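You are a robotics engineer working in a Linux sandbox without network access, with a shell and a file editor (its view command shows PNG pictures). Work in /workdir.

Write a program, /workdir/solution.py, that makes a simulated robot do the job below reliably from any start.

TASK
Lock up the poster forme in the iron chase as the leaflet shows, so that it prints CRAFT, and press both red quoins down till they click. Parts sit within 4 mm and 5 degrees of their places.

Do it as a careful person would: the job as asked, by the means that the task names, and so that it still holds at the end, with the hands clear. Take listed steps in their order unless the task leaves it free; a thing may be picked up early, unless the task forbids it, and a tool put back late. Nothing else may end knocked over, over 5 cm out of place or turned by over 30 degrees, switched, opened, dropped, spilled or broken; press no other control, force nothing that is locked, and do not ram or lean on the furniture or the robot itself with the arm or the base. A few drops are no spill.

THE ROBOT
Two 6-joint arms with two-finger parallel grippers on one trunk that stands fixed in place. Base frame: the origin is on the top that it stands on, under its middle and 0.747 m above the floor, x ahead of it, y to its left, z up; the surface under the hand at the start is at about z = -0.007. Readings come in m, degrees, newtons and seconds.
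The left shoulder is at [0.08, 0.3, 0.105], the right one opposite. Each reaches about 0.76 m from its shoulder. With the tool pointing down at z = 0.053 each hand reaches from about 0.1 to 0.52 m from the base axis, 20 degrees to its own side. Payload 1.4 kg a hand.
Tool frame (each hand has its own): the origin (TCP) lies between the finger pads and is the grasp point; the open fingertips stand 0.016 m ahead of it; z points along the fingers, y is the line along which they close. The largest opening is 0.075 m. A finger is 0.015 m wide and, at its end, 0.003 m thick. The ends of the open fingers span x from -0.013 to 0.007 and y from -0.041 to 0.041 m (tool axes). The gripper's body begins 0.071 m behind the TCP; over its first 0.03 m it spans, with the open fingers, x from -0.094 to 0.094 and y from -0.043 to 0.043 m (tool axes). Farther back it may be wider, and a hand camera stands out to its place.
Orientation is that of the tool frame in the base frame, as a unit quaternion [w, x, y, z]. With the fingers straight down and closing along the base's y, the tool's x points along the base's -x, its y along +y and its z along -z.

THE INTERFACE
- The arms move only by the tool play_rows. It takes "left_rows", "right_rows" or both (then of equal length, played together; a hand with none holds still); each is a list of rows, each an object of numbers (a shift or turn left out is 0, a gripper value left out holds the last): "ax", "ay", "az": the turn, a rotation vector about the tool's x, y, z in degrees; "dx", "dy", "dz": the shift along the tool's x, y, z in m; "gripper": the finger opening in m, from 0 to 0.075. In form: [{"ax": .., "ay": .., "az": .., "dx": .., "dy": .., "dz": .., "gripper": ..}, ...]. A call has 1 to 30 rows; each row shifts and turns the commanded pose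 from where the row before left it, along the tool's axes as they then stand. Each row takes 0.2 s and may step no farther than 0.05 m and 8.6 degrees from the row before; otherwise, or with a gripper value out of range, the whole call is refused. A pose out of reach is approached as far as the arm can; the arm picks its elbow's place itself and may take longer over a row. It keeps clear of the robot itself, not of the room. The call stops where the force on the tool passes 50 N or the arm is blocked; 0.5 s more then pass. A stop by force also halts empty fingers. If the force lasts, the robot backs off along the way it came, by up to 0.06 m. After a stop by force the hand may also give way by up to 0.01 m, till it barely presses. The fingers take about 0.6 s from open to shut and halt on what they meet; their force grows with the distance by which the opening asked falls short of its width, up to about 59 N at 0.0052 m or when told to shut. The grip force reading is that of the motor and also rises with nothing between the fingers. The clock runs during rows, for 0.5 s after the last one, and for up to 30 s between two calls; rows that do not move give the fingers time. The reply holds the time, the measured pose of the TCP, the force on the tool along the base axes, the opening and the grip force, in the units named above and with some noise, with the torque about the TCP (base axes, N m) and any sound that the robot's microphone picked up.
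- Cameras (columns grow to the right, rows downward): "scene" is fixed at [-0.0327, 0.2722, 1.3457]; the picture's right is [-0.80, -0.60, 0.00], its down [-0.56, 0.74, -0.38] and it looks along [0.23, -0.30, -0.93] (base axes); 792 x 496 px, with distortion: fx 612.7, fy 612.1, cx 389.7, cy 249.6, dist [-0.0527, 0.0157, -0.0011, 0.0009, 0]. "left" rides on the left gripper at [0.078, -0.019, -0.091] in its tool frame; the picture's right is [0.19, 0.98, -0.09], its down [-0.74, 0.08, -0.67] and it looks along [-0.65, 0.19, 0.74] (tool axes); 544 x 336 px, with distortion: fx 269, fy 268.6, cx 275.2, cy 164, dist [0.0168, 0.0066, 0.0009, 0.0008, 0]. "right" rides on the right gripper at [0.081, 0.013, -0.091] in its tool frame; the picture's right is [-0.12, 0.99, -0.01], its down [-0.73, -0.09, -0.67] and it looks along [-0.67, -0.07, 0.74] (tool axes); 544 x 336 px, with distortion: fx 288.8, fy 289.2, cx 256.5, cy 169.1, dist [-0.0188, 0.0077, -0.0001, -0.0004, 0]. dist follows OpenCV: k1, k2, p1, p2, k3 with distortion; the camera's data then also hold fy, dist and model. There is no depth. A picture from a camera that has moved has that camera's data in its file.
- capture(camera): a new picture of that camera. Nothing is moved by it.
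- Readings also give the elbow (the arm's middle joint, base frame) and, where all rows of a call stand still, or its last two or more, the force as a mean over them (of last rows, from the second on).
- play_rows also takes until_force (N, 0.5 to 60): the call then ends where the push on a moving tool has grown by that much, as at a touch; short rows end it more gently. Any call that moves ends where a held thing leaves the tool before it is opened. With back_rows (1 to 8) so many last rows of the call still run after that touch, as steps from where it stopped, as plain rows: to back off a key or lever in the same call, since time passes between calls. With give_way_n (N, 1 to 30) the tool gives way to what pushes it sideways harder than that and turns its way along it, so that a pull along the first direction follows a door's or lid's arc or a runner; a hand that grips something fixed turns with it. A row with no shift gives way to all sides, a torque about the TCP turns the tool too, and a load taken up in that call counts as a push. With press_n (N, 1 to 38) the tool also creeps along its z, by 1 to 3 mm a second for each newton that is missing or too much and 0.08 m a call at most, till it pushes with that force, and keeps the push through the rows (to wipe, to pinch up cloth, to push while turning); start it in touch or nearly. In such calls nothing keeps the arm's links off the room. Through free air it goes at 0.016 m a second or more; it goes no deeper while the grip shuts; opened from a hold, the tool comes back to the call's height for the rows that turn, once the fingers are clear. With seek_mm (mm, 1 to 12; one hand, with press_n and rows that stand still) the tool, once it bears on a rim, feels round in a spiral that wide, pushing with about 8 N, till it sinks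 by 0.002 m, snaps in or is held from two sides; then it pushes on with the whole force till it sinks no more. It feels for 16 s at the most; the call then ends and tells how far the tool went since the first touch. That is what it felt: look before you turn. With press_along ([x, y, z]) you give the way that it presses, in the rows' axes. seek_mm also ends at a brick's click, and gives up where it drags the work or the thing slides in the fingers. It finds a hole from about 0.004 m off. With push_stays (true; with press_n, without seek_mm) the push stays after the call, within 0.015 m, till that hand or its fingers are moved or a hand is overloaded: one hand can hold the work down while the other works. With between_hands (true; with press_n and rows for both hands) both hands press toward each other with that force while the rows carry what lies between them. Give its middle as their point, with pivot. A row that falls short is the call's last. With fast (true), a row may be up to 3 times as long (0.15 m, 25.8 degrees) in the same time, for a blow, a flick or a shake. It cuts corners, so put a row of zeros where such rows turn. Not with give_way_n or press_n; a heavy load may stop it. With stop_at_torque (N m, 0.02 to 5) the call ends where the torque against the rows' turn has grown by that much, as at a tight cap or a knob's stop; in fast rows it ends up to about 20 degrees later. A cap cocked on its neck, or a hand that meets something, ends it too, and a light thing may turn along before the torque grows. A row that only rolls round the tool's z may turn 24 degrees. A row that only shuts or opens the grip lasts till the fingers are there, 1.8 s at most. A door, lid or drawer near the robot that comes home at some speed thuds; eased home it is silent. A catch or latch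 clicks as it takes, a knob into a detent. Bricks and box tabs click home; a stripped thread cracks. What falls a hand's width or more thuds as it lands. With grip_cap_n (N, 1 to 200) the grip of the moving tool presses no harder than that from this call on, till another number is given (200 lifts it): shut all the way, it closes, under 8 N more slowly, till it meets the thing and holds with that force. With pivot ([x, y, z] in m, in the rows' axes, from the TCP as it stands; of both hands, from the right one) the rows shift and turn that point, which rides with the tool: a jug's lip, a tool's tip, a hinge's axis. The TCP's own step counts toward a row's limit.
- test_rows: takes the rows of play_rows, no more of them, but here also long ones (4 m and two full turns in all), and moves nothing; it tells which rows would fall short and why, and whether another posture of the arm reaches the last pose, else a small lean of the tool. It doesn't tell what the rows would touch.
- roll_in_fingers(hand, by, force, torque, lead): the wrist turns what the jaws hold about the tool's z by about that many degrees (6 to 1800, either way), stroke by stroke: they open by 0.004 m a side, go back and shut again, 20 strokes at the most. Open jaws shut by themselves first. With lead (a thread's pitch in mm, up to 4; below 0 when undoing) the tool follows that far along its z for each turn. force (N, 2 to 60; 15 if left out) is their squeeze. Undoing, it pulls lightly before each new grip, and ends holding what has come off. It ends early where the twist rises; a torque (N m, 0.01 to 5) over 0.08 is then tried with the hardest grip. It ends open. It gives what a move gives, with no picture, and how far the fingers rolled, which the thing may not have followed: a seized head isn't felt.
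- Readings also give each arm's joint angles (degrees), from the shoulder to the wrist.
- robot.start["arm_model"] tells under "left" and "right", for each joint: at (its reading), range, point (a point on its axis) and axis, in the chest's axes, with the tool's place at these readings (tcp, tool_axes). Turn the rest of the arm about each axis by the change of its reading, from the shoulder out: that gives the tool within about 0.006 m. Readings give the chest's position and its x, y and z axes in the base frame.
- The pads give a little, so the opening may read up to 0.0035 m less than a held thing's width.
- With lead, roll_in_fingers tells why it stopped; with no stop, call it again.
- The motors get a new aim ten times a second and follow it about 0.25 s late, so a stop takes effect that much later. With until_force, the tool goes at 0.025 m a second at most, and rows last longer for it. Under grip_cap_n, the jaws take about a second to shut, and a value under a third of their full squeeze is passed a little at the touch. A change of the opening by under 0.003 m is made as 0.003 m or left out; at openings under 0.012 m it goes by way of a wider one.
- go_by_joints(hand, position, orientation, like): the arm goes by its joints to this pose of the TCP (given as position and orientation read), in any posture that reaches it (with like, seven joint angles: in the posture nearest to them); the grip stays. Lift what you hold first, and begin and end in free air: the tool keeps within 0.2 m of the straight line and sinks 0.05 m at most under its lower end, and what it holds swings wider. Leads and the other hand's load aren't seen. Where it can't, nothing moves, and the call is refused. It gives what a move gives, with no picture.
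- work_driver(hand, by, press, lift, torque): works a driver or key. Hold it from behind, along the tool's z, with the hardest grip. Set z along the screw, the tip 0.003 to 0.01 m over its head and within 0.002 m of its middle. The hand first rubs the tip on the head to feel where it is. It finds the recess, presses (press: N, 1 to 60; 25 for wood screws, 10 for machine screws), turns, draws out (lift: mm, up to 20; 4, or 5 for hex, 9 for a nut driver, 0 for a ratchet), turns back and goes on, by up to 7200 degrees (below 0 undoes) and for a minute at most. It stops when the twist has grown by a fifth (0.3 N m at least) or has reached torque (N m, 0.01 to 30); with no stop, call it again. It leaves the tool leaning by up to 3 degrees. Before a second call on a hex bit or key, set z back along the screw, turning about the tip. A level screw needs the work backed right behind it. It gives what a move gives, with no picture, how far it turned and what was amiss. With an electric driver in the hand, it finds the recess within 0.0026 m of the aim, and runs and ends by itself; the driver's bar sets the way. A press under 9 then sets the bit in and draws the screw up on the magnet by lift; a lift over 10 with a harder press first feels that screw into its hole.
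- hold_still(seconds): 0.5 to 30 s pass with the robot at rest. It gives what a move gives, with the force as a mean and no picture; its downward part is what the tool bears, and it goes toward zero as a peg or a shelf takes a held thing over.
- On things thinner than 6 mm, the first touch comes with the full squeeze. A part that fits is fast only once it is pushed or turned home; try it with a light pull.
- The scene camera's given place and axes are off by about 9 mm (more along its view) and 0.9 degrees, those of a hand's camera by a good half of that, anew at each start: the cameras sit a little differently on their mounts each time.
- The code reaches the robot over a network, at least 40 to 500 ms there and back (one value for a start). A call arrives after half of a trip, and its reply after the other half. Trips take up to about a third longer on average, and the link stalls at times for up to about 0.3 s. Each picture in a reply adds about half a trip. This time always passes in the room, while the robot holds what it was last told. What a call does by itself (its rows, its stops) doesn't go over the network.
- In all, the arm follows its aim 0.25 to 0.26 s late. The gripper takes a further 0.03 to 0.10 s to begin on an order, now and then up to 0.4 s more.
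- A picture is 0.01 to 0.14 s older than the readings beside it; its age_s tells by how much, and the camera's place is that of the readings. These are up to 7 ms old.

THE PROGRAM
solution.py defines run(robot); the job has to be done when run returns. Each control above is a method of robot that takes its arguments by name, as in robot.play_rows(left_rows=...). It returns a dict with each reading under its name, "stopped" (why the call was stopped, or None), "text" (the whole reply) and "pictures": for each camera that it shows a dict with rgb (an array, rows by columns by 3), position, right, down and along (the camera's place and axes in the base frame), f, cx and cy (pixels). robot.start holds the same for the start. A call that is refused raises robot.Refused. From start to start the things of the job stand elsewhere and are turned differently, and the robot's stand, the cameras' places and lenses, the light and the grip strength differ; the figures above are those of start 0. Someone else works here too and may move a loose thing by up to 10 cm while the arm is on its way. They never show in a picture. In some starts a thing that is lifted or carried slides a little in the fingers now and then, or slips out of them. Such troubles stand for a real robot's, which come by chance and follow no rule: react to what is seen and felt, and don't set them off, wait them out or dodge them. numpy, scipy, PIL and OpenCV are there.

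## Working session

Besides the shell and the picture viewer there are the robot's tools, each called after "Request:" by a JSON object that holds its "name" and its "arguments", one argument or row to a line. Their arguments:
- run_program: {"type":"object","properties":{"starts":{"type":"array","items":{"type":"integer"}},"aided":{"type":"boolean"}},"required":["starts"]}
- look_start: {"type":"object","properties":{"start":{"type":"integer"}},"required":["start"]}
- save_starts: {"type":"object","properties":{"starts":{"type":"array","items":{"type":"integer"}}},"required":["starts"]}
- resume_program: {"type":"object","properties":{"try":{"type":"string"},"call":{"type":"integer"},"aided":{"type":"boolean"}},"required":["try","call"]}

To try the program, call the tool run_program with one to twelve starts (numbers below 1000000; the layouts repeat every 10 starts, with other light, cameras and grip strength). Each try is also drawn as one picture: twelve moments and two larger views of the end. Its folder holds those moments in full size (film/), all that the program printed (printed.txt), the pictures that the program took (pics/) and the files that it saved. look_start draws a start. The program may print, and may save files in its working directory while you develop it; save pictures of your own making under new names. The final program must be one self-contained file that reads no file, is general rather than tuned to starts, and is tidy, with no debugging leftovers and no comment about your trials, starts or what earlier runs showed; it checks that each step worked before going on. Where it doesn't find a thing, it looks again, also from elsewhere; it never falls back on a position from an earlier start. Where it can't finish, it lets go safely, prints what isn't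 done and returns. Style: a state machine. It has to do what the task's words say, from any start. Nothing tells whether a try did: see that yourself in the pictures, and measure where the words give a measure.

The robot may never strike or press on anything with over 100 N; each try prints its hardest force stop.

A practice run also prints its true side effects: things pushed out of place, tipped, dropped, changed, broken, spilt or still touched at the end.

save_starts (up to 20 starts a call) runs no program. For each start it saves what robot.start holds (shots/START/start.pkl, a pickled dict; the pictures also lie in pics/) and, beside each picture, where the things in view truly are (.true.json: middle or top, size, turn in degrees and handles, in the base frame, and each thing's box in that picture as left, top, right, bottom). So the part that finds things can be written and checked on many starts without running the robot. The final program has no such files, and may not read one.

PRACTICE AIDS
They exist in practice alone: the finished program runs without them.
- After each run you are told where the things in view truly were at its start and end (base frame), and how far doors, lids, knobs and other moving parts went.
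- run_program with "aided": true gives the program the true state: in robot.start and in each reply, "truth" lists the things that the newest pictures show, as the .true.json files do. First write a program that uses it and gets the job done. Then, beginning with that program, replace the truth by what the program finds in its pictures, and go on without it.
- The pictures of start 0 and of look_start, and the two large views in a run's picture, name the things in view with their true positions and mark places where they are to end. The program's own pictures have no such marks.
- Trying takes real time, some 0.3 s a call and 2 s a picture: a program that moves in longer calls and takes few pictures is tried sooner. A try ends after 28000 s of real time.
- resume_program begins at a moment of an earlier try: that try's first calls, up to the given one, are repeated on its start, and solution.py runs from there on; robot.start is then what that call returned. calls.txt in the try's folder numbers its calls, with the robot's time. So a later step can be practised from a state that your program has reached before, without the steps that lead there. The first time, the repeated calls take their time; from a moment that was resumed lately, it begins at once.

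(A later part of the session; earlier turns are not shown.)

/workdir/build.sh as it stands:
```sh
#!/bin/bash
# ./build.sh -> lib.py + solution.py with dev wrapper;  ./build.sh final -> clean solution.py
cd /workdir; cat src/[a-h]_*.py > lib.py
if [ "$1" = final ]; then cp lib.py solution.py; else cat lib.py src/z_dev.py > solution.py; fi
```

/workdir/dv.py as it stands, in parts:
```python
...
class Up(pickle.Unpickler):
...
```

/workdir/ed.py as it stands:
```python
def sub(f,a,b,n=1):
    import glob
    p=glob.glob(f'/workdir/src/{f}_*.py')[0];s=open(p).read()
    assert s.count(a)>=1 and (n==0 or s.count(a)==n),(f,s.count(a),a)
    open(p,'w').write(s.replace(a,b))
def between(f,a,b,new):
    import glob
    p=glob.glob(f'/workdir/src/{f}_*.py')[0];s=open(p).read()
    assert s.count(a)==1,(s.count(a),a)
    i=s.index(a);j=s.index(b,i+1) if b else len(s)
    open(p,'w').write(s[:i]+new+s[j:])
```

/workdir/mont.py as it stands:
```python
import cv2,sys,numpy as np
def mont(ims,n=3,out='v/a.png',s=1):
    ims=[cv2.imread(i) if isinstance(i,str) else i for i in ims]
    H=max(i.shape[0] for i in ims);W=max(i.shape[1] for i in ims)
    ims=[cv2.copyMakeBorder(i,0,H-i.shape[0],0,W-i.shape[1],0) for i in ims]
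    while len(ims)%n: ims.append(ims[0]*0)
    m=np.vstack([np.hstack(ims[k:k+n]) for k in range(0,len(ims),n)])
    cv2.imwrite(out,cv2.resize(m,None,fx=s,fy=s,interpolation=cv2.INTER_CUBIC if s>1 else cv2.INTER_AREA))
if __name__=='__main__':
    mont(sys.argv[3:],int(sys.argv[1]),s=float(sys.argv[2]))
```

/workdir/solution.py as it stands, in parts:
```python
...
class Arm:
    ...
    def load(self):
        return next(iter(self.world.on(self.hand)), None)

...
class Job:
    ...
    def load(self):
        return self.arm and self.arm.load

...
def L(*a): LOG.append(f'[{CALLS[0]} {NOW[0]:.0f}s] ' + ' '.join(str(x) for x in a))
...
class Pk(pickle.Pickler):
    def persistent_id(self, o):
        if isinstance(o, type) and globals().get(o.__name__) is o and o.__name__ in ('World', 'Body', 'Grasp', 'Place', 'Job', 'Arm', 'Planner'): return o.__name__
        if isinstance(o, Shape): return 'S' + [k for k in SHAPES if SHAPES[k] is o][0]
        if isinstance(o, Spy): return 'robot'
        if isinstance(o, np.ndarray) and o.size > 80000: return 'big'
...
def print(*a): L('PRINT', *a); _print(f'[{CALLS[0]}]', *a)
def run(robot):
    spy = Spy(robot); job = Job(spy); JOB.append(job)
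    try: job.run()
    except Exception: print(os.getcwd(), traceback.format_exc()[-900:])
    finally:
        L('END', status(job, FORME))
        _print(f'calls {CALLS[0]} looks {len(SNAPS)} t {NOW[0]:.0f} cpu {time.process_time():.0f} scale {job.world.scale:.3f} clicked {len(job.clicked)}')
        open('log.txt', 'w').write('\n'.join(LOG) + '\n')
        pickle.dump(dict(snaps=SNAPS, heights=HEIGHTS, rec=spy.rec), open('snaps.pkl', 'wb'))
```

Request:
{"name": "run_program", "arguments": {
  "starts": [10,11,12,13,14,15,16,17,18,19],
  "aided": true
}}

```text
start 10: the program ran to its end; ended at 47 s after 26 calls; force stops 0; side effects: none; picture: runs/018_start10/film.png
truly, at the start (base frame, m): iron chase middle [0.3, -0.091, 0.001], turned -86.0 degrees; wooden t letter middle [0.451, 0.082, 0.005], turned 70.0 degrees; wooden f letter middle [0.058, 0.151, 0.005], turned 25.0 degrees; wooden r letter middle [0.424, -0.132, 0.005], turned -162.0 degrees; wooden c letter middle [0.31, 0.162, 0.005], turned 84.0 degrees; wooden arrow block middle [0.269, -0.256, 0.005], turned -7.0 degrees; long furniture strip middle [0.289, -0.348, 0.001], turned 4.0 degrees; short furniture strip middle [0.426, -0.423, 0.001], turned -120.0 degrees; long wedge quoin middle [0.153, -0.009, 0.004], turned 70.0 degrees; short wedge quoin middle [0.153, 0.115, 0.004], turned -31.0 degrees; wooden k letter middle [0.387, 0.303, 0.005], turned -68.0 degrees; wooden e letter middle [0.36, 0.231, 0.006], turned -111.0 degrees; cardboard core middle [0.327, -0.574, 0.126], turned 11.0 degrees; tub middle [0.644, -0.452, 0.057], turned -110.0 degrees; poster forme leaflet middle [0.622, -0.086, 0.126], turned -92.0 degrees; chemical bottle middle [0.457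, -0.616, 0.1], turned -164.0 degrees
truly, at the end (base frame, m): iron chase middle [0.3, -0.091, 0.001], turned -86.0 degrees; wooden t letter middle [0.451, 0.082, 0.005], turned 70.0 degrees; wooden f letter middle [0.058, 0.151, 0.005], turned 25.0 degrees; wooden r letter middle [0.424, -0.132, 0.005], turned -162.0 degrees; wooden c letter middle [0.31, 0.162, 0.005], turned 84.0 degrees; wooden arrow block middle [0.269, -0.256, 0.005], turned -7.0 degrees; long furniture strip middle [0.136, -0.465, 0.001], turned -53.0 degrees; long furniture strip middle [0.289, -0.348, 0.001], turned 4.0 degrees; short furniture strip middle [0.426, -0.423, 0.001], turned -120.0 degrees; short wedge quoin middle [0.153, 0.115, 0.004], turned -31.0 degrees; cardboard core middle [0.327, -0.574, 0.126], turned 11.0 degrees; chemical bottle middle [0.457, -0.616, 0.1], turned -164.0 degrees
[26] /workdir/runs/018_start10 
  File "solution.py", line 1970, in run
    try: job.run()
         ~~~~~~~^^
  File "solution.py", line 1505, in run
    state = getattr(self, state.name.lower())()
  File "solution.py", line 1925, in new
    r = old(self, *a, **k)
  File "solution.py", line 1647, in survey
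    views.append(arm.look())
                 ~~~~~~~~^^
  File "solution.py", line 1926, in new
    if after: after(self, r, b, *a, **k)
              ~~~~~^^^^^^^^^^^^^^^^^^^^^
  File "solution.py", line 1931, in a_look
    SNAPS.append(dict(call=CALLS[0], job=dumps(JOB[0]), view=tuple(view[:4]), data=d, truth=arm.robot.last.get('truth')))
                                         ~~~~~^^^^^^^^
  File "solution.py", line 1901, in dumps
    b = io.BytesIO(); Pk(b).dump(o); return b.getvalue()
                      ~~~~~~~~~~^^^
_pickle.PicklingError: Can't pickle <enum 'State'>: import of module '<run_path>' failed

calls 26 looks 8 t 47 cpu 1 scale 1.000 clicked 0

start 11: the program ran to its end; ended at 51 s after 26 calls; force stops 0; side effects: none; picture: runs/018_start11/film.png
truly, at the start (base frame, m): iron chase middle [0.287, -0.169, -0.002], turned -89.0 degrees; wooden t letter middle [0.243, 0.064, 0.001], turned 113.0 degrees; wooden f letter middle [0.094, -0.105, 0.001], turned -145.0 degrees; wooden a letter middle [0.126, 0.041, 0.001], turned 82.0 degrees; wooden r letter middle [0.116, 0.17, 0.001], turned 23.0 degrees; wooden c letter middle [0.379, 0.021, 0.001], turned 177.0 degrees; wooden arrow block middle [0.327, -0.317, 0.001], turned 179.0 degrees; long furniture strip middle [0.127, -0.58, -0.002], turned 19.0 degrees; long furniture strip middle [0.285, -0.407, -0.002], turned 7.0 degrees; short furniture strip middle [0.318, -0.476, -0.002], turned 0.0 degrees; long wedge quoin middle [0.169, -0.364, 0.001], turned 82.0 degrees; short wedge quoin middle [0.046, 0.089, 0.001], turned 31.0 degrees; wooden k letter middle [0.413, 0.161, 0.001], turned -120.0 degrees; wooden e letter middle [0.32, 0.128, 0.002], turned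 -102.0 degrees; poster forme leaflet middle [0.576, -0.119, 0.123], turned -86.0 degrees; developer tank middle [0.352, -0.71, 0.055], turned -4.0 degrees
truly, at the end (base frame, m): iron chase middle [0.287, -0.169, -0.002], turned -89.0 degrees; wooden t letter middle [0.243, 0.064, 0.001], turned 113.0 degrees; wooden f letter middle [0.094, -0.105, 0.001], turned -145.0 degrees; wooden a letter middle [0.126, 0.041, 0.001], turned 82.0 degrees; wooden r letter middle [0.116, 0.17, 0.001], turned 23.0 degrees; wooden arrow block middle [0.327, -0.317, 0.001], turned 179.0 degrees; long furniture strip middle [0.127, -0.58, -0.002], turned 19.0 degrees; long furniture strip middle [0.285, -0.407, -0.002], turned 7.0 degrees; short furniture strip middle [0.318, -0.476, -0.002], turned 0.0 degrees; long wedge quoin middle [0.169, -0.364, 0.001], turned 82.0 degrees; short wedge quoin middle [0.046, 0.089, 0.001], turned 31.0 degrees; developer tank middle [0.352, -0.71, 0.055], turned -4.0 degrees; cardboard core middle [0.018, -0.739, 0.135], turned 144.0 degrees
[26] /workdir/runs/018_start11 
  File "solution.py", line 1970, in run
    try: job.run()
         ~~~~~~~^^
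  File "solution.py", line 1505, in run
    state = getattr(self, state.name.lower())()
  File "solution.py", line 1925, in new
    r = old(self, *a, **k)
  File "solution.py", line 1647, in survey
    views.append(arm.look())
                 ~~~~~~~~^^
  File "solution.py", line 1926, in new
    if after: after(self, r, b, *a, **k)
              ~~~~~^^^^^^^^^^^^^^^^^^^^^
  File "solution.py", line 1931, in a_look
    SNAPS.append(dict(call=CALLS[0], job=dumps(JOB[0]), view=tuple(view[:4]), data=d, truth=arm.robot.last.get('truth')))
                                         ~~~~~^^^^^^^^
  File "solution.py", line 1901, in dumps
    b = io.BytesIO(); Pk(b).dump(o); return b.getvalue()
                      ~~~~~~~~~~^^^
_pickle.PicklingError: Can't pickle <enum 'State'>: import of module '<run_path>' failed

calls 26 looks 8 t 50 cpu 1 scale 1.000 clicked 0

start 12: the program ran to its end; ended at 45 s after 26 calls; force stops 0; side effects: none; picture: runs/018_start12/film.png
truly, at the start (base frame, m): iron chase middle [0.3, 0.137, 0.002], turned -112.0 degrees; wooden t letter middle [0.453, 0.539, 0.006], turned -85.0 degrees; wooden f letter middle [0.382, 0.321, 0.006], turned 103.0 degrees; wooden a letter middle [0.175, 0.228, 0.006], turned -117.0 degrees; wooden r letter middle [0.115, 0.158, 0.006], turned -51.0 degrees; wooden c letter middle [0.274, 0.4, 0.006], turned 36.0 degrees; wooden arrow block middle [0.337, -0.05, 0.006], turned -11.0 degrees; long furniture strip middle [0.335, -0.122, 0.002], turned 11.0 degrees; long furniture strip middle [0.151, -0.042, 0.002], turned 80.0 degrees; short furniture strip middle [0.236, -0.291, 0.002], turned -101.0 degrees; long wedge quoin middle [0.445, 0.094, 0.005], turned -59.0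 degrees; short wedge quoin middle [0.279, 0.326, 0.005], turned 73.0 degrees; wooden k letter middle [0.426, 0.39, 0.005], turned -114.0 degrees; wooden e letter middle [0.351, 0.42, 0.008], turned 63.0 degrees; poster forme leaflet middle [0.606, 0.005, 0.127], turned -98.0 degrees
truly, at the end (base frame, m): iron chase middle [0.3, 0.137, 0.002], turned -112.0 degrees; wooden t letter middle [0.453, 0.539, 0.006], turned -85.0 degrees; wooden f letter middle [0.382, 0.321, 0.006], turned 103.0 degrees; wooden a letter middle [0.175, 0.228, 0.006], turned -117.0 degrees; wooden r letter middle [0.115, 0.158, 0.006], turned -51.0 degrees; wooden c letter middle [0.274, 0.4, 0.006], turned 36.0 degrees; long furniture strip middle [0.151, -0.042, 0.002], turned 80.0 degrees; short furniture strip middle [0.236, -0.291, 0.002], turned -101.0 degrees; long wedge quoin middle [0.445, 0.094, 0.005], turned -59.0 degrees; short wedge quoin middle [0.279, 0.326, 0.005], turned 73.0 degrees; wooden e letter middle [0.351, 0.42, 0.008], turned 63.0 degrees
[26] /workdir/runs/018_start12 
  File "solution.py", line 1970, in run
    try: job.run()
         ~~~~~~~^^
  File "solution.py", line 1505, in run
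    state = getattr(self, state.name.lower())()
  File "solution.py", line 1925, in new
    r = old(self, *a, **k)
  File "solution.py", line 1647, in survey
    views.append(arm.look())
                 ~~~~~~~~^^
  File "solution.py", line 1926, in new
    if after: after(self, r, b, *a, **k)
              ~~~~~^^^^^^^^^^^^^^^^^^^^^
  File "solution.py", line 1931, in a_look
    SNAPS.append(dict(call=CALLS[0], job=dumps(JOB[0]), view=tuple(view[:4]), data=d, truth=arm.robot.last.get('truth')))
                                         ~~~~~^^^^^^^^
  File "solution.py", line 1901, in dumps
    b = io.BytesIO(); Pk(b).dump(o); return b.getvalue()
                      ~~~~~~~~~~^^^
_pickle.PicklingError: Can't pickle <enum 'State'>: import of module '<run_path>' failed

calls 26 looks 8 t 45 cpu 1 scale 1.000 clicked 0

start 13: the program ran to its end; ended at 51 s after 26 calls; force stops 0; side effects: none; picture: runs/018_start13/film.png
truly, at the start (base frame, m): iron chase middle [0.292, 0.066, -0.001], turned -81.0 degrees; wooden t letter middle [0.156, 0.286, 0.003], turned 36.0 degrees; wooden f letter middle [0.312, 0.245, 0.003], turned -47.0 degrees; wooden a letter middle [0.189, 0.454, 0.003], turned 9.0 degrees; wooden r letter middle [0.323, 0.315, 0.003], turned -85.0 degrees; wooden c letter middle [0.078, 0.158, 0.003], turned -165.0 degrees; wooden arrow block middle [0.376, -0.067, 0.003], turned 5.0 degrees; long furniture strip middle [0.389, -0.148, -0.001], turned 8.0 degrees; long furniture strip middle [0.198, -0.177, -0.001], turned -13.0 degrees; short furniture strip middle [0.466, -0.281, -0.001], turned 35.0 degrees; long wedge quoin middle [0.457, 0.163, 0.002], turned -103.0 degrees; short wedge quoin middle [0.219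, 0.299, 0.002], turned 0.0 degrees; cardboard core middle [0.528, -0.419, 0.137], turned -123.0 degrees; wooden k letter middle [0.44, 0.431, 0.003], turned -108.0 degrees; wooden e letter middle [0.285, 0.411, 0.018], turned -122.0 degrees; poster forme leaflet middle [0.618, 0.136, 0.124], turned -96.0 degrees
truly, at the end (base frame, m): iron chase middle [0.292, 0.066, -0.001], turned -81.0 degrees; wooden t letter middle [0.156, 0.286, 0.003], turned 36.0 degrees; wooden f letter middle [0.312, 0.245, 0.003], turned -47.0 degrees; wooden a letter middle [0.189, 0.454, 0.003], turned 9.0 degrees; wooden r letter middle [0.323, 0.315, 0.003], turned -85.0 degrees; wooden c letter middle [0.078, 0.158, 0.003], turned -165.0 degrees; wooden arrow block middle [0.376, -0.067, 0.003], turned 5.0 degrees; long furniture strip middle [0.198, -0.177, -0.001], turned -13.0 degrees; long wedge quoin middle [0.457, 0.163, 0.002], turned -103.0 degrees; short wedge quoin middle [0.219, 0.299, 0.002], turned 0.0 degrees; tub middle [0.271, 0.601, 0.056], turned -173.0 degrees; cardboard core middle [0.528, -0.419, 0.137], turned -123.0 degrees; wooden e letter middle [0.285, 0.411, 0.018], turned -122.0 degrees
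[26] /workdir/runs/018_start13 
  File "solution.py", line 1970, in run
    try: job.run()
         ~~~~~~~^^
  File "solution.py", line 1505, in run
    state = getattr(self, state.name.lower())()
  File "solution.py", line 1925, in new
    r = old(self, *a, **k)
  File "solution.py", line 1647, in survey
    views.append(arm.look())
                 ~~~~~~~~^^
  File "solution.py", line 1926, in new
    if after: after(self, r, b, *a, **k)
              ~~~~~^^^^^^^^^^^^^^^^^^^^^
  File "solution.py", line 1931, in a_look
    SNAPS.append(dict(call=CALLS[0], job=dumps(JOB[0]), view=tuple(view[:4]), data=d, truth=arm.robot.last.get('truth')))
                                         ~~~~~^^^^^^^^
  File "solution.py", line 1901, in dumps
    b = io.BytesIO(); Pk(b).dump(o); return b.getvalue()
                      ~~~~~~~~~~^^^
_pickle.PicklingError: Can't pickle <enum 'State'>: import of module '<run_path>' failed

calls 26 looks 8 t 50 cpu 1 scale 1.000 clicked 0

start 14: the program ran to its end; ended at 45 s after 26 calls; force stops 0; side effects: none; picture: runs/018_start14/film.png
truly, at the start (base frame, m): iron chase middle [0.32, 0.145, 0.001], turned -78.0 degrees; wooden t letter middle [0.163, 0.259, 0.005], turned -166.0 degrees; wooden f letter middle [0.122, 0.532, 0.005], turned 31.0 degrees; wooden a letter middle [0.282, 0.405, 0.005], turned -112.0 degrees; wooden r letter middle [0.455, 0.304, 0.005], turned 161.0 degrees; wooden c letter middle [0.303, 0.337, 0.005], turned 32.0 degrees; wooden arrow block middle [0.486, -0.089, 0.005], turned -77.0 degrees; long furniture strip middle [0.234, -0.022, 0.001], turned 167.0 degrees; long furniture strip middle [0.301, -0.093, 0.001], turned 164.0 degrees; short furniture strip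 middle [0.149, -0.175, 0.001], turned 117.0 degrees; long wedge quoin middle [0.475, 0.171, 0.004], turned 114.0 degrees; short wedge quoin middle [0.36, 0.602, 0.004], turned -120.0 degrees; wooden k letter middle [0.477, 0.442, 0.012], turned 121.0 degrees; wooden e letter middle [0.315, 0.5, 0.006], turned -59.0 degrees; oil can middle [0.662, -0.313, 0.087], turned -139.0 degrees; poster forme leaflet middle [0.634, 0.136, 0.126], turned -94.0 degrees
truly, at the end (base frame, m): iron chase middle [0.32, 0.145, 0.001], turned -78.0 degrees; wooden t letter middle [0.163, 0.259, 0.005], turned -166.0 degrees; wooden f letter middle [0.122, 0.532, 0.005], turned 31.0 degrees; wooden a letter middle [0.282, 0.405, 0.005], turned -112.0 degrees; wooden r letter middle [0.455, 0.304, 0.005], turned 161.0 degrees; wooden c letter middle [0.303, 0.337, 0.005], turned 32.0 degrees; wooden arrow block middle [0.486, -0.089, 0.005], turned -77.0 degrees; long furniture strip middle [0.234, -0.022, 0.001], turned 167.0 degrees; long furniture strip middle [0.301, -0.093, 0.001], turned 164.0 degrees; long wedge quoin middle [0.475, 0.171, 0.004], turned 114.0 degrees; short wedge quoin middle [0.36, 0.602, 0.004], turned -120.0 degrees; cardboard core middle [0.006, 0.647, 0.139], turned -43.0 degrees; wooden e letter middle [0.315, 0.5, 0.006], turned -59.0 degrees
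[26] /workdir/runs/018_start14 
  File "solution.py", line 1970, in run
    try: job.run()
         ~~~~~~~^^
  File "solution.py", line 1505, in run
    state = getattr(self, state.name.lower())()
  File "solution.py", line 1925, in new
    r = old(self, *a, **k)
  File "solution.py", line 1647, in survey
    views.append(arm.look())
                 ~~~~~~~~^^
  File "solution.py", line 1926, in new
    if after: after(self, r, b, *a, **k)
              ~~~~~^^^^^^^^^^^^^^^^^^^^^
  File "solution.py", line 1931, in a_look
    SNAPS.append(dict(call=CALLS[0], job=dumps(JOB[0]), view=tuple(view[:4]), data=d, truth=arm.robot.last.get('truth')))
                                         ~~~~~^^^^^^^^
  File "solution.py", line 1901, in dumps
    b = io.BytesIO(); Pk(b).dump(o); return b.getvalue()
                      ~~~~~~~~~~^^^
_pickle.PicklingError: Can't pickle <enum 'State'>: import of module '<run_path>' failed

calls 26 looks 8 t 45 cpu 1 scale 1.000 clicked 0

start 15: the program ran to its end; ended at 47 s after 26 calls; force stops 0; side effects: none; picture: runs/018_start15/film.png
truly, at the start (base frame, m): iron chase middle [0.292, -0.171, 0.001], turned -93.0 degrees; wooden t letter middle [0.52, -0.033, 0.005], turned -86.0 degrees; wooden f letter middle [0.369, 0.055, 0.005], turned 30.0 degrees; wooden a letter middle [0.199, 0.158, 0.005], turned 86.0 degrees; wooden r letter middle [0.296, 0.237, 0.005], turned -166.0 degrees; wooden c letter middle [0.189, 0.046, 0.005], turned -31.0 degrees; wooden arrow block middle [0.345, -0.363, 0.005], turned 8.0 degrees; long furniture strip middle [0.141, -0.179, 0.001], turned 82.0 degrees; long furniture strip middle [0.326, -0.501, 0.001], turned -121.0 degrees; short furniture strip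 middle [0.105, -0.52, 0.001], turned -75.0 degrees; long wedge quoin middle [0.419, -0.193, 0.004], turned -94.0 degrees; short wedge quoin middle [0.434, -0.037, 0.004], turned -174.0 degrees; poster forme leaflet middle [0.567, -0.31, 0.126], turned -95.0 degrees; wooden e letter middle [0.334, 0.117, 0.006], turned -58.0 degrees; wooden k letter middle [0.468, 0.099, 0.005], turned -144.0 degrees; developer tank middle [0.677, 0.073, 0.058], turned 129.0 degrees
truly, at the end (base frame, m): iron chase middle [0.292, -0.171, 0.001], turned -93.0 degrees; wooden t letter middle [0.52, -0.033, 0.005], turned -86.0 degrees; wooden r letter middle [0.296, 0.237, 0.005], turned -166.0 degrees; wooden c letter middle [0.189, 0.046, 0.005], turned -31.0 degrees; wooden arrow block middle [0.345, -0.363, 0.005], turned 8.0 degrees; long furniture strip middle [0.141, -0.179, 0.001], turned 82.0 degrees; long furniture strip middle [0.326, -0.501, 0.001], turned -121.0 degrees; long wedge quoin middle [0.419, -0.193, 0.004], turned -94.0 degrees; poster forme leaflet middle [0.567, -0.31, 0.126], turned -95.0 degrees
[26] /workdir/runs/018_start15 
  File "solution.py", line 1970, in run
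    try: job.run()
         ~~~~~~~^^
  File "solution.py", line 1505, in run
    state = getattr(self, state.name.lower())()
  File "solution.py", line 1925, in new
    r = old(self, *a, **k)
  File "solution.py", line 1647, in survey
    views.append(arm.look())
                 ~~~~~~~~^^
  File "solution.py", line 1926, in new
    if after: after(self, r, b, *a, **k)
              ~~~~~^^^^^^^^^^^^^^^^^^^^^
  File "solution.py", line 1931, in a_look
    SNAPS.append(dict(call=CALLS[0], job=dumps(JOB[0]), view=tuple(view[:4]), data=d, truth=arm.robot.last.get('truth')))
                                         ~~~~~^^^^^^^^
  File "solution.py", line 1901, in dumps
    b = io.BytesIO(); Pk(b).dump(o); return b.getvalue()
                      ~~~~~~~~~~^^^
_pickle.PicklingError: Can't pickle <enum 'State'>: import of module '<run_path>' failed

calls 26 looks 8 t 47 cpu 1 scale 1.000 clicked 0

start 16: the program ran to its end; ended at 51 s after 26 calls; force stops 0; side effects: none; picture: runs/018_start16/film.png
truly, at the start (base frame, m): iron chase middle [0.304, -0.168, -0.002], turned -81.0 degrees; wooden t letter middle [0.167, 0.001, 0.002], turned 108.0 degrees; wooden f letter middle [0.181, -0.248, 0.002], turned -140.0 degrees; wooden a letter middle [0.309, 0.213, 0.002], turned 146.0 degrees; wooden r letter middle [0.103, 0.097, 0.002], turned 76.0 degrees; wooden c letter middle [0.466, 0.121, 0.002], turned 36.0 degrees; wooden arrow block middle [0.218, -0.41, 0.002], turned -155.0 degrees; long furniture strip middle [0.335, -0.502, -0.002], turned 6.0 degrees; long furniture strip middle [0.259, -0.462, -0.002], turned 12.0 degrees; short furniture strip middle [0.347, -0.608, -0.002], turned -139.0 degrees; long wedge quoin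 middle [0.094, -0.143, 0.001], turned 72.0 degrees; short wedge quoin middle [0.201, 0.069, 0.001], turned -71.0 degrees; wooden k letter middle [0.392, 0.101, 0.002], turned -53.0 degrees; wooden e letter middle [0.246, 0.153, 0.002], turned -61.0 degrees
truly, at the end (base frame, m): iron chase middle [0.304, -0.168, -0.002], turned -81.0 degrees; wooden t letter middle [0.167, 0.001, 0.002], turned 108.0 degrees; wooden f letter middle [0.181, -0.248, 0.002], turned -140.0 degrees; wooden r letter middle [0.103, 0.097, 0.002], turned 76.0 degrees; wooden c letter middle [0.466, 0.121, 0.002], turned 36.0 degrees; wooden arrow block middle [0.218, -0.41, 0.002], turned -155.0 degrees; long furniture strip middle [0.335, -0.502, -0.002], turned 6.0 degrees; long furniture strip middle [0.259, -0.462, -0.002], turned 12.0 degrees; short furniture strip middle [0.347, -0.608, -0.002], turned -139.0 degrees; long wedge quoin middle [0.094, -0.143, 0.001], turned 72.0 degrees; poster forme leaflet middle [0.557, -0.274, 0.123], turned -92.0 degrees
[26] /workdir/runs/018_start16 
  File "solution.py", line 1970, in run
    try: job.run()
         ~~~~~~~^^
  File "solution.py", line 1505, in run
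    state = getattr(self, state.name.lower())()
  File "solution.py", line 1925, in new
    r = old(self, *a, **k)
  File "solution.py", line 1647, in survey
    views.append(arm.look())
                 ~~~~~~~~^^
  File "solution.py", line 1926, in new
    if after: after(self, r, b, *a, **k)
              ~~~~~^^^^^^^^^^^^^^^^^^^^^
  File "solution.py", line 1931, in a_look
    SNAPS.append(dict(call=CALLS[0], job=dumps(JOB[0]), view=tuple(view[:4]), data=d, truth=arm.robot.last.get('truth')))
                                         ~~~~~^^^^^^^^
  File "solution.py", line 1901, in dumps
    b = io.BytesIO(); Pk(b).dump(o); return b.getvalue()
                      ~~~~~~~~~~^^^
_pickle.PicklingError: Can't pickle <enum 'State'>: import of module '<run_path>' failed

calls 26 looks 8 t 50 cpu 1 scale 1.000 clicked 0

start 17: the program ran to its end; ended at 50 s after 26 calls; force stops 0; side effects: none; picture: runs/018_start17/film.png
truly, at the start (base frame, m): iron chase middle [0.326, 0.219, 0.003], turned -97.0 degrees; wooden t letter middle [0.163, 0.467, 0.007], turned -104.0 degrees; wooden f letter middle [0.336, 0.432, 0.007], turned -177.0 degrees; wooden a letter middle [0.162, 0.241, 0.007], turned 20.0 degrees; wooden r letter middle [0.192, 0.371, 0.007], turned -161.0 degrees; wooden c letter middle [0.377, 0.619, 0.007], turned -109.0 degrees; wooden arrow block middle [0.305, 0.074, 0.007], turned -8.0 degrees; long furniture strip middle [0.264, -0.008, 0.003], turned 17.0 degrees; long furniture strip middle [0.463, 0.333, 0.003], turned -68.0 degrees; short furniture strip middle [0.366, -0.184, 0.003], turned 146.0 degrees; long wedge quoin middle [0.38, -0.066, 0.006], turned -62.0 degrees; short wedge quoin middle [0.19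, 0.135, 0.006], turned 59.0 degrees; tub middle [0.566, -0.279, 0.06], turned -160.0 degrees; wooden k letter middle [0.463, 0.491, 0.015], turned 115.0 degrees; poster forme leaflet middle [0.612, 0.166, 0.128], turned -96.0 degrees; wooden e letter middle [0.308, 0.515, 0.006], turned -50.0 degrees
truly, at the end (base frame, m): iron chase middle [0.326, 0.219, 0.003], turned -97.0 degrees; wooden t letter middle [0.163, 0.467, 0.007], turned -104.0 degrees; wooden f letter middle [0.336, 0.432, 0.007], turned -177.0 degrees; wooden a letter middle [0.162, 0.241, 0.007], turned 20.0 degrees; wooden r letter middle [0.192, 0.371, 0.007], turned -161.0 degrees; wooden c letter middle [0.377, 0.619, 0.007], turned -109.0 degrees; wooden arrow block middle [0.305, 0.074, 0.007], turned -8.0 degrees; long furniture strip middle [0.463, 0.333, 0.003], turned -68.0 degrees; short furniture strip middle [0.366, -0.184, 0.003], turned 146.0 degrees; long wedge quoin middle [0.38, -0.066, 0.006], turned -62.0 degrees; short wedge quoin middle [0.19, 0.135, 0.006], turned 59.0 degrees; cardboard core middle [0.31, 0.74, 0.141], turned -172.0 degrees; wooden e letter middle [0.308, 0.515, 0.006], turned -50.0 degrees; tub middle [0.566, -0.279, 0.06], turned -160.0 degrees
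[26] /workdir/runs/018_start17 
  File "solution.py", line 1970, in run
    try: job.run()
         ~~~~~~~^^
  File "solution.py", line 1505, in run
    state = getattr(self, state.name.lower())()
  File "solution.py", line 1925, in new
    r = old(self, *a, **k)
  File "solution.py", line 1647, in survey
    views.append(arm.look())
                 ~~~~~~~~^^
  File "solution.py", line 1926, in new
    if after: after(self, r, b, *a, **k)
              ~~~~~^^^^^^^^^^^^^^^^^^^^^
  File "solution.py", line 1931, in a_look
    SNAPS.append(dict(call=CALLS[0], job=dumps(JOB[0]), view=tuple(view[:4]), data=d, truth=arm.robot.last.get('truth')))
                                         ~~~~~^^^^^^^^
  File "solution.py", line 1901, in dumps
    b = io.BytesIO(); Pk(b).dump(o); return b.getvalue()
                      ~~~~~~~~~~^^^
_pickle.PicklingError: Can't pickle <enum 'State'>: import of module '<run_path>' failed

calls 26 looks 8 t 50 cpu 1 scale 1.000 clicked 0

start 18: the program ran to its end; ended at 54 s after 26 calls; force stops 0; side effects: none; picture: runs/018_start18/film.png
truly, at the start (base frame, m): 
truly, at the end (base frame, m): iron chase middle [0.26, 0.111, 0.002], turned 178.0 degrees; wooden t letter middle [0.447, 0.064, 0.006], turned -31.0 degrees; wooden f letter middle [0.362, 0.369, 0.006], turned -121.0 degrees; wooden a letter middle [0.441, 0.208, 0.006], turned 97.0 degrees; wooden r letter middle [0.248, 0.26, 0.006], turned -117.0 degrees; wooden c letter middle [0.173, 0.339, 0.006], turned 20.0 degrees; wooden arrow block middle [0.298, -0.037, 0.006], turned -2.0 degrees; short furniture strip middle [0.169, -0.219, 0.002], turned 33.0 degrees; long wedge quoin middle [0.263, 0.326, 0.005], turned 1.0 degrees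; short wedge quoin middle [0.368, 0.254, 0.005], turned -175.0 degrees; oil can middle [0.08, 0.598, 0.087], turned 117.0 degrees; drink flask middle [0.385, 0.562, 0.12], turned -135.0 degrees; wooden e letter middle [0.255, 0.426, 0.006], turned -119.0 degrees
[26] /workdir/runs/018_start18 
  File "solution.py", line 1970, in run
    try: job.run()
         ~~~~~~~^^
  File "solution.py", line 1505, in run
    state = getattr(self, state.name.lower())()
  File "solution.py", line 1925, in new
    r = old(self, *a, **k)
  File "solution.py", line 1647, in survey
    views.append(arm.look())
                 ~~~~~~~~^^
  File "solution.py", line 1926, in new
    if after: after(self, r, b, *a, **k)
              ~~~~~^^^^^^^^^^^^^^^^^^^^^
  File "solution.py", line 1931, in a_look
    SNAPS.append(dict(call=CALLS[0], job=dumps(JOB[0]), view=tuple(view[:4]), data=d, truth=arm.robot.last.get('truth')))
                                         ~~~~~^^^^^^^^
  File "solution.py", line 1901, in dumps
    b = io.BytesIO(); Pk(b).dump(o); return b.getvalue()
                      ~~~~~~~~~~^^^
_pickle.PicklingError: Can't pickle <enum 'State'>: import of module '<run_path>' failed

calls 26 looks 8 t 54 cpu 1 scale 1.000 clicked 0

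start 19: the program ran to its end; ended at 50 s after 26 calls; force stops 0; side effects: none; picture: runs/018_start19/film.png
truly, at the start (base frame, m): iron chase middle [0.23, 0.178, 0.003], turned -78.0 degrees; wooden t letter middle [0.284, 0.481, 0.007], turned 37.0 degrees; wooden f letter middle [0.39, 0.325, 0.007], turned -104.0 degrees; wooden a letter middle [0.445, 0.267, 0.007], turned -28.0 degrees; wooden r letter middle [0.369, 0.153, 0.007], turned 97.0 degrees; wooden arrow block middle [0.349, -0.03, 0.007], turned -41.0 degrees; long furniture strip middle [0.127, -0.036, 0.003], turned -159.0 degrees; long furniture strip middle [0.337, -0.133, 0.003], turned -71.0 degrees; short furniture strip middle [0.201, -0.159, 0.003], turned 43.0 degrees; long wedge quoin middle [0.292, 0.363, 0.006], turned -139.0 degrees; short wedge quoin middle [0.377, 0.518, 0.006], turned -143.0 degrees; wooden k letter middle [0.441, 0.408, 0.007], turned -88.0 degrees; wooden e letter middle [0.355, 0.457, 0.007], turned -109.0 degrees; oil can middle [0.602, 0.469, 0.089], turned 42.0 degrees; poster forme leaflet middle [0.607, 0.033, 0.128], turned -93.0 degrees; developer tank middle [0.088, 0.614, 0.061], turned 125.0 degrees
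truly, at the end (base frame, m): iron chase middle [0.23, 0.178, 0.003], turned -78.0 degrees; wooden t letter middle [0.284, 0.481, 0.007], turned 37.0 degrees; wooden f letter middle [0.39, 0.325, 0.007], turned -104.0 degrees; wooden a letter middle [0.445, 0.267, 0.007], turned -28.0 degrees; wooden r letter middle [0.369, 0.153, 0.007], turned 97.0 degrees; wooden c letter middle [0.139, 0.412, 0.007], turned -2.0 degrees; wooden arrow block middle [0.349, -0.03, 0.007], turned -41.0 degrees; long furniture strip middle [0.337, -0.133, 0.003], turned -71.0 degrees; short furniture strip middle [0.201, -0.159, 0.003], turned 43.0 degrees; long wedge quoin middle [0.292, 0.363, 0.006], turned -139.0 degrees; short wedge quoin middle [0.377, 0.518, 0.006], turned -143.0 degrees; developer tank middle [0.088, 0.614, 0.061], turned 125.0 degrees; wooden e letter middle [0.355, 0.457, 0.007], turned -109.0 degrees
[26] /workdir/runs/018_start19 
  File "solution.py", line 1970, in run
    try: job.run()
         ~~~~~~~^^
  File "solution.py", line 1505, in run
    state = getattr(self, state.name.lower())()
  File "solution.py", line 1925, in new
    r = old(self, *a, **k)
  File "solution.py", line 1647, in survey
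    views.append(arm.look())
                 ~~~~~~~~^^
  File "solution.py", line 1926, in new
    if after: after(self, r, b, *a, **k)
              ~~~~~^^^^^^^^^^^^^^^^^^^^^
  File "solution.py", line 1931, in a_look
    SNAPS.append(dict(call=CALLS[0], job=dumps(JOB[0]), view=tuple(view[:4]), data=d, truth=arm.robot.last.get('truth')))
                                         ~~~~~^^^^^^^^
  File "solution.py", line 1901, in dumps
    b = io.BytesIO(); Pk(b).dump(o); return b.getvalue()
                      ~~~~~~~~~~^^^
_pickle.PicklingError: Can't pickle <enum 'State'>: import of module '<run_path>' failed

calls 26 looks 8 t 49 cpu 1 scale 1.000 clicked 0
```

```bash
cd /workdir && export OMP_NUM_THREADS=1 OPENBLAS_NUM_THREADS=1 && rm -rf runs/018_*/pics && python3 - <<'E'
from ed import *
sub('z',"'Arm', 'Planner')","'Arm', 'Planner', 'State', 'Loss')")
sub('z',"print(os.getcwd(), traceback.format_exc()[-900:])","L(traceback.format_exc()); print(traceback.format_exc()[-250:])")
E
./build.sh; python3 - <<'E'
import runpy,pickle,io
g=runpy.run_path('solution.py')
import dv
class R:
    start=pickle.load(open('shots/0/start.pkl','rb'))
    class Refused(Exception): pass
    def go_by_joints(s,**k): return s.start
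j=g['Job'](g['Spy'](R()));j.tries[g['State'].SET,g['FORME'][0]]+=1;j.lost=g['Loss']('a',1,2)
print(dv.Up(io.BytesIO(g['dumps'](j))).load().tries)
E
```

```text
Counter({(<State.SET: 7>, Place(name='head strip', kind='long strip', u=-19.1, v=57.5, yaw=0)): 1})
```

Request:
{"name": "run_program", "arguments": {
  "starts": [14,15,16,17,18,19],
  "aided": true
}}

```text
start 14: the program ran to its end; ended at 1144 s after 741 calls; force stops 0; side effects: none; picture: runs/019_start14/film.png
truly, at the start (base frame, m): iron chase middle [0.32, 0.145, 0.001], turned -78.0 degrees; wooden t letter middle [0.163, 0.259, 0.005], turned -166.0 degrees; wooden f letter middle [0.122, 0.532, 0.005], turned 31.0 degrees; wooden a letter middle [0.282, 0.405, 0.005], turned -112.0 degrees; wooden r letter middle [0.455, 0.304, 0.005], turned 161.0 degrees; wooden c letter middle [0.303, 0.337, 0.005], turned 32.0 degrees; wooden arrow block middle [0.486, -0.089, 0.005], turned -77.0 degrees; long furniture strip middle [0.234, -0.022, 0.001], turned 167.0 degrees; long furniture strip middle [0.301, -0.093, 0.001], turned 164.0 degrees; short furniture strip middle [0.149, -0.175, 0.001], turned 117.0 degrees; long wedge quoin middle [0.475, 0.171, 0.004], turned 114.0 degrees; short wedge quoin middle [0.36, 0.602, 0.004], turned -120.0 degrees; wooden k letter middle [0.477, 0.442, 0.012], turned 121.0 degrees; wooden e letter middle [0.315, 0.5, 0.006], turned -59.0 degrees; oil can middle [0.662, -0.313, 0.087], turned -139.0 degrees; poster forme leaflet middle [0.634, 0.136, 0.126], turned -94.0 degrees
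truly, at the end (base frame, m): iron chase middle [0.32, 0.145, 0.001], turned -78.0 degrees; wooden t letter middle [0.326, 0.229, 0.009], turned -78.0 degrees; wooden f letter middle [0.331, 0.202, 0.009], turned -78.0 degrees; wooden a letter middle [0.337, 0.172, 0.009], turned -78.0 degrees; wooden r letter middle [0.344, 0.138, 0.009], turned -78.0 degrees; wooden c letter middle [0.351, 0.108, 0.009], turned -78.0 degrees; wooden arrow block middle [0.303, 0.16, 0.009], turned -78.0 degrees; long furniture strip middle [0.37, 0.174, 0.005], turned 102.0 degrees; long furniture strip middle [0.283, 0.156, 0.005], turned 102.0 degrees; short furniture strip middle [0.343, 0.082, 0.005], turned 12.0 degrees; long wedge quoin middle [0.193, 0.092, 0.004], turned 89.0 degrees; short wedge quoin middle [0.347, 0.064, 0.009], turned 102.0 degrees; wooden e letter middle [0.315, 0.5, 0.006], turned -59.0 degrees; cardboard core middle [0.006, 0.647, 0.139], turned -43.0 degrees; wooden k letter middle [0.477, 0.442, 0.012], turned 121.0 degrees
[164] SET: the left hand is held up
[470] PICK: the short strip is not where it was
[588] SET: the left hand is held up
[606] RELAY: the left hand is held up
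[624] RELAY: the left hand is held up
[635] RELAY: the left hand is held up
[646] RELAY: the left hand is held up
[665] RELAY: the left hand is held up
[674] RELAY: the left hand is held up
[685] RELAY: the left hand is held up
[697] RELAY: the left hand is held up
[704] RELAY: the left hand is held up
[713] RELAY: the left hand is held up
[728] RELAY: the left hand is held up
[735] RELAY: the left hand is held up
[739] Not done: the head strip is not checked, the letter T is not checked, the letter F is not checked, the letter A is not checked, the letter R is not checked, the letter C is not checked, the arrow is not checked, the foot strip is not checked, the side strip is not checked, the side quoin is not checked, the foot quoin is not set, the side quoin has not clicked, the foot quoin has not clicked
calls 741 looks 135 t 1144 cpu 119 scale 0.939 clicked 0

start 15: the program ran to its end; ended at 1002 s after 596 calls; force stops 0; side effects: none; picture: runs/019_start15/film.png
truly, at the start (base frame, m): iron chase middle [0.292, -0.171, 0.001], turned -93.0 degrees; wooden t letter middle [0.52, -0.033, 0.005], turned -86.0 degrees; wooden f letter middle [0.369, 0.055, 0.005], turned 30.0 degrees; wooden a letter middle [0.199, 0.158, 0.005], turned 86.0 degrees; wooden r letter middle [0.296, 0.237, 0.005], turned -166.0 degrees; wooden c letter middle [0.189, 0.046, 0.005], turned -31.0 degrees; wooden arrow block middle [0.345, -0.363, 0.005], turned 8.0 degrees; long furniture strip middle [0.141, -0.179, 0.001], turned 82.0 degrees; long furniture strip middle [0.326, -0.501, 0.001], turned -121.0 degrees; short furniture strip middle [0.105, -0.52, 0.001], turned -75.0 degrees; long wedge quoin middle [0.419, -0.193, 0.004], turned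 -94.0 degrees; short wedge quoin middle [0.434, -0.037, 0.004], turned -174.0 degrees; poster forme leaflet middle [0.567, -0.31, 0.126], turned -95.0 degrees; wooden e letter middle [0.334, 0.117, 0.006], turned -58.0 degrees; wooden k letter middle [0.468, 0.099, 0.005], turned -144.0 degrees; developer tank middle [0.677, 0.073, 0.058], turned 129.0 degrees
truly, at the end (base frame, m): iron chase middle [0.292, -0.172, 0.001], turned -93.0 degrees; wooden t letter middle [0.322, -0.084, 0.009], turned -93.0 degrees; wooden f letter middle [0.32, -0.114, 0.009], turned -93.0 degrees; wooden a letter middle [0.318, -0.148, 0.009], turned -93.0 degrees; wooden r letter middle [0.316, -0.186, 0.009], turned -93.0 degrees; wooden c letter middle [0.314, -0.22, 0.009], turned -93.0 degrees; wooden arrow block middle [0.278, -0.151, 0.009], turned -93.0 degrees; long furniture strip middle [0.256, -0.15, 0.006], turned 87.0 degrees; long furniture strip middle [0.353, -0.155, 0.006], turned 87.0 degrees; short furniture strip middle [0.298, -0.246, 0.006], turned -3.0 degrees; long wedge quoin middle [0.235, -0.149, 0.009], turned -93.0 degrees; short wedge quoin middle [0.297, -0.266, 0.009], turned 86.0 degrees; poster forme leaflet middle [0.567, -0.31, 0.126], turned -95.0 degrees; wooden e letter middle [0.334, 0.117, 0.006], turned -58.0 degrees
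[336] PICK: the C is not where it was
[594] The forme is locked up.
calls 596 looks 125 t 1002 cpu 102 scale 1.037 clicked 2

start 16: the program ran to its end; ended at 995 s after 560 calls; force stops 0; side effects: none; picture: runs/019_start16/film.png
truly, at the start (base frame, m): iron chase middle [0.304, -0.168, -0.002], turned -81.0 degrees; wooden t letter middle [0.167, 0.001, 0.002], turned 108.0 degrees; wooden f letter middle [0.181, -0.248, 0.002], turned -140.0 degrees; wooden a letter middle [0.309, 0.213, 0.002], turned 146.0 degrees; wooden r letter middle [0.103, 0.097, 0.002], turned 76.0 degrees; wooden c letter middle [0.466, 0.121, 0.002], turned 36.0 degrees; wooden arrow block middle [0.218, -0.41, 0.002], turned -155.0 degrees; long furniture strip middle [0.335, -0.502, -0.002], turned 6.0 degrees; long furniture strip middle [0.259, -0.462, -0.002], turned 12.0 degrees; short furniture strip middle [0.347, -0.608, -0.002], turned -139.0 degrees; long wedge quoin middle [0.094, -0.143, 0.001], turned 72.0 degrees; short wedge quoin middle [0.201, 0.069, 0.001], turned -71.0 degrees; wooden k letter middle [0.392, 0.101, 0.002], turned -53.0 degrees; wooden e letter middle [0.246, 0.153, 0.002], turned -61.0 degrees
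truly, at the end (base frame, m): iron chase middle [0.304, -0.166, -0.002], turned -81.0 degrees; wooden t letter middle [0.314, -0.08, 0.006], turned -81.0 degrees; wooden f letter middle [0.318, -0.108, 0.006], turned -81.0 degrees; wooden a letter middle [0.323, -0.139, 0.006], turned -81.0 degrees; wooden r letter middle [0.329, -0.175, 0.006], turned -81.0 degrees; wooden c letter middle [0.334, -0.206, 0.006], turned -81.0 degrees; wooden arrow block middle [0.287, -0.15, 0.006], turned -81.0 degrees; long furniture strip middle [0.266, -0.154, 0.002], turned 99.0 degrees; long furniture strip middle [0.357, -0.139, 0.002], turned 99.0 degrees; short furniture strip middle [0.326, -0.233, 0.002], turned -171.0 degrees; long wedge quoin middle [0.247, -0.157, 0.006], turned -81.0 degrees; short wedge quoin middle [0.329, -0.251, 0.006], turned -80.0 degrees; wooden e letter middle [0.246, 0.153, 0.002], turned -61.0 degrees; poster forme leaflet middle [0.557, -0.274, 0.123], turned -92.0 degrees; wooden k letter middle [0.392, 0.101, 0.002], turned -53.0 degrees
[557] The forme is locked up.
calls 560 looks 119 t 995 cpu 96 scale 0.972 clicked 2

start 17: the program ran to its end; ended at 968 s after 541 calls; force stops 0; side effects: none; picture: runs/019_start17/film.png
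truly, at the start (base frame, m): iron chase middle [0.326, 0.219, 0.003], turned -97.0 degrees; wooden t letter middle [0.163, 0.467, 0.007], turned -104.0 degrees; wooden f letter middle [0.336, 0.432, 0.007], turned -177.0 degrees; wooden a letter middle [0.162, 0.241, 0.007], turned 20.0 degrees; wooden r letter middle [0.192, 0.371, 0.007], turned -161.0 degrees; wooden c letter middle [0.377, 0.619, 0.007], turned -109.0 degrees; wooden arrow block middle [0.305, 0.074, 0.007], turned -8.0 degrees; long furniture strip middle [0.264, -0.008, 0.003], turned 17.0 degrees; long furniture strip middle [0.463, 0.333, 0.003], turned -68.0 degrees; short furniture strip middle [0.366, -0.184, 0.003], turned 146.0 degrees; long wedge quoin middle [0.38, -0.066, 0.006], turned -62.0 degrees; short wedge quoin middle [0.19, 0.135, 0.006], turned 59.0 degrees; tub middle [0.566, -0.279, 0.06], turned -160.0 degrees; wooden k letter middle [0.463, 0.491, 0.015], turned 115.0 degrees; poster forme leaflet middle [0.612, 0.166, 0.128], turned -96.0 degrees; wooden e letter middle [0.308, 0.515, 0.006], turned -50.0 degrees
truly, at the end (base frame, m): iron chase middle [0.327, 0.22, 0.003], turned -97.0 degrees; wooden t letter middle [0.36, 0.299, 0.011], turned -97.0 degrees; wooden f letter middle [0.357, 0.272, 0.011], turned -97.0 degrees; wooden a letter middle [0.353, 0.24, 0.011], turned -97.0 degrees; wooden r letter middle [0.348, 0.206, 0.011], turned -97.0 degrees; wooden c letter middle [0.344, 0.174, 0.011], turned -97.0 degrees; wooden arrow block middle [0.316, 0.24, 0.011], turned -97.0 degrees; long furniture strip middle [0.385, 0.232, 0.007], turned -97.0 degrees; long furniture strip middle [0.296, 0.243, 0.007], turned 83.0 degrees; short furniture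 strip middle [0.329, 0.152, 0.007], turned 173.0 degrees; long wedge quoin middle [0.277, 0.245, 0.01], turned 82.0 degrees; short wedge quoin middle [0.327, 0.134, 0.01], turned -97.0 degrees; wooden e letter middle [0.308, 0.515, 0.006], turned -50.0 degrees; wooden k letter middle [0.463, 0.491, 0.015], turned 115.0 degrees; cardboard core middle [0.31, 0.74, 0.141], turned -172.0 degrees; tub middle [0.566, -0.279, 0.06], turned -160.0 degrees
[125] SET: the left arm stopped: stopped in row 8 (left hand): the held thing left the tool; the commanded pose is now the measured one
[125] RECOVER: the T is not where it was
[539] The forme is locked up.
calls 541 looks 120 t 968 cpu 95 scale 0.951 clicked 2

start 18: the program ran to its end; ended at 1150 s after 590 calls; force stops 0; side effects: none; picture: runs/019_start18/film.png
truly, at the start (base frame, m): 
truly, at the end (base frame, m): 
[207] PICK: the A is not where it was
[227] SET: the A has shifted in the fingers
[588] The forme is locked up.
calls 590 looks 123 t 1150 cpu 107 scale 0.999 clicked 2

start 19: the program ran to its end; ended at 465 s after 218 calls; force stops 0; side effects: none; picture: runs/019_start19/film.png
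truly, at the start (base frame, m): iron chase middle [0.23, 0.178, 0.003], turned -78.0 degrees; wooden t letter middle [0.284, 0.481, 0.007], turned 37.0 degrees; wooden f letter middle [0.39, 0.325, 0.007], turned -104.0 degrees; wooden a letter middle [0.445, 0.267, 0.007], turned -28.0 degrees; wooden r letter middle [0.369, 0.153, 0.007], turned 97.0 degrees; wooden arrow block middle [0.349, -0.03, 0.007], turned -41.0 degrees; long furniture strip middle [0.127, -0.036, 0.003], turned -159.0 degrees; long furniture strip middle [0.337, -0.133, 0.003], turned -71.0 degrees; short furniture strip middle [0.201, -0.159, 0.003], turned 43.0 degrees; long wedge quoin middle [0.292, 0.363, 0.006], turned -139.0 degrees; short wedge quoin middle [0.377, 0.518, 0.006], turned -143.0 degrees; wooden k letter middle [0.441, 0.408, 0.007], turned -88.0 degrees; wooden e letter middle [0.355, 0.457, 0.007], turned -109.0 degrees; oil can middle [0.602, 0.469, 0.089], turned 42.0 degrees; poster forme leaflet middle [0.607, 0.033, 0.128], turned -93.0 degrees; developer tank middle [0.088, 0.614, 0.061], turned 125.0 degrees
truly, at the end (base frame, m): iron chase middle [0.23, 0.178, 0.003], turned -78.0 degrees; wooden t letter middle [0.284, 0.481, 0.007], turned 37.0 degrees; wooden f letter middle [0.39, 0.325, 0.007], turned -104.0 degrees; wooden a letter middle [0.445, 0.267, 0.007], turned -28.0 degrees; wooden r letter middle [0.369, 0.153, 0.007], turned 97.0 degrees; wooden c letter middle [0.139, 0.412, 0.007], turned -2.0 degrees; wooden arrow block middle [0.349, -0.03, 0.007], turned -41.0 degrees; long furniture strip middle [0.337, -0.133, 0.003], turned -71.0 degrees; short furniture strip middle [0.201, -0.159, 0.003], turned 43.0 degrees; long wedge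 quoin middle [0.292, 0.363, 0.006], turned -139.0 degrees; short wedge quoin middle [0.377, 0.518, 0.006], turned -143.0 degrees; wooden e letter middle [0.355, 0.457, 0.007], turned -109.0 degrees; wooden k letter middle [0.441, 0.408, 0.007], turned -88.0 degrees; developer tank middle [0.088, 0.614, 0.061], turned 125.0 degrees
[218] Not done: the head strip is not set, the letter T is not set, the letter F is not set, the letter A is not set, the letter R is not set, the letter C is not set, the arrow is not set, the foot strip is not set, the side strip is not set, the side quoin is not set, the foot quoin is not set, the side quoin has not clicked, the foot quoin has not clicked
calls 218 looks 96 t 465 cpu 56 scale 0.931 clicked 0
```

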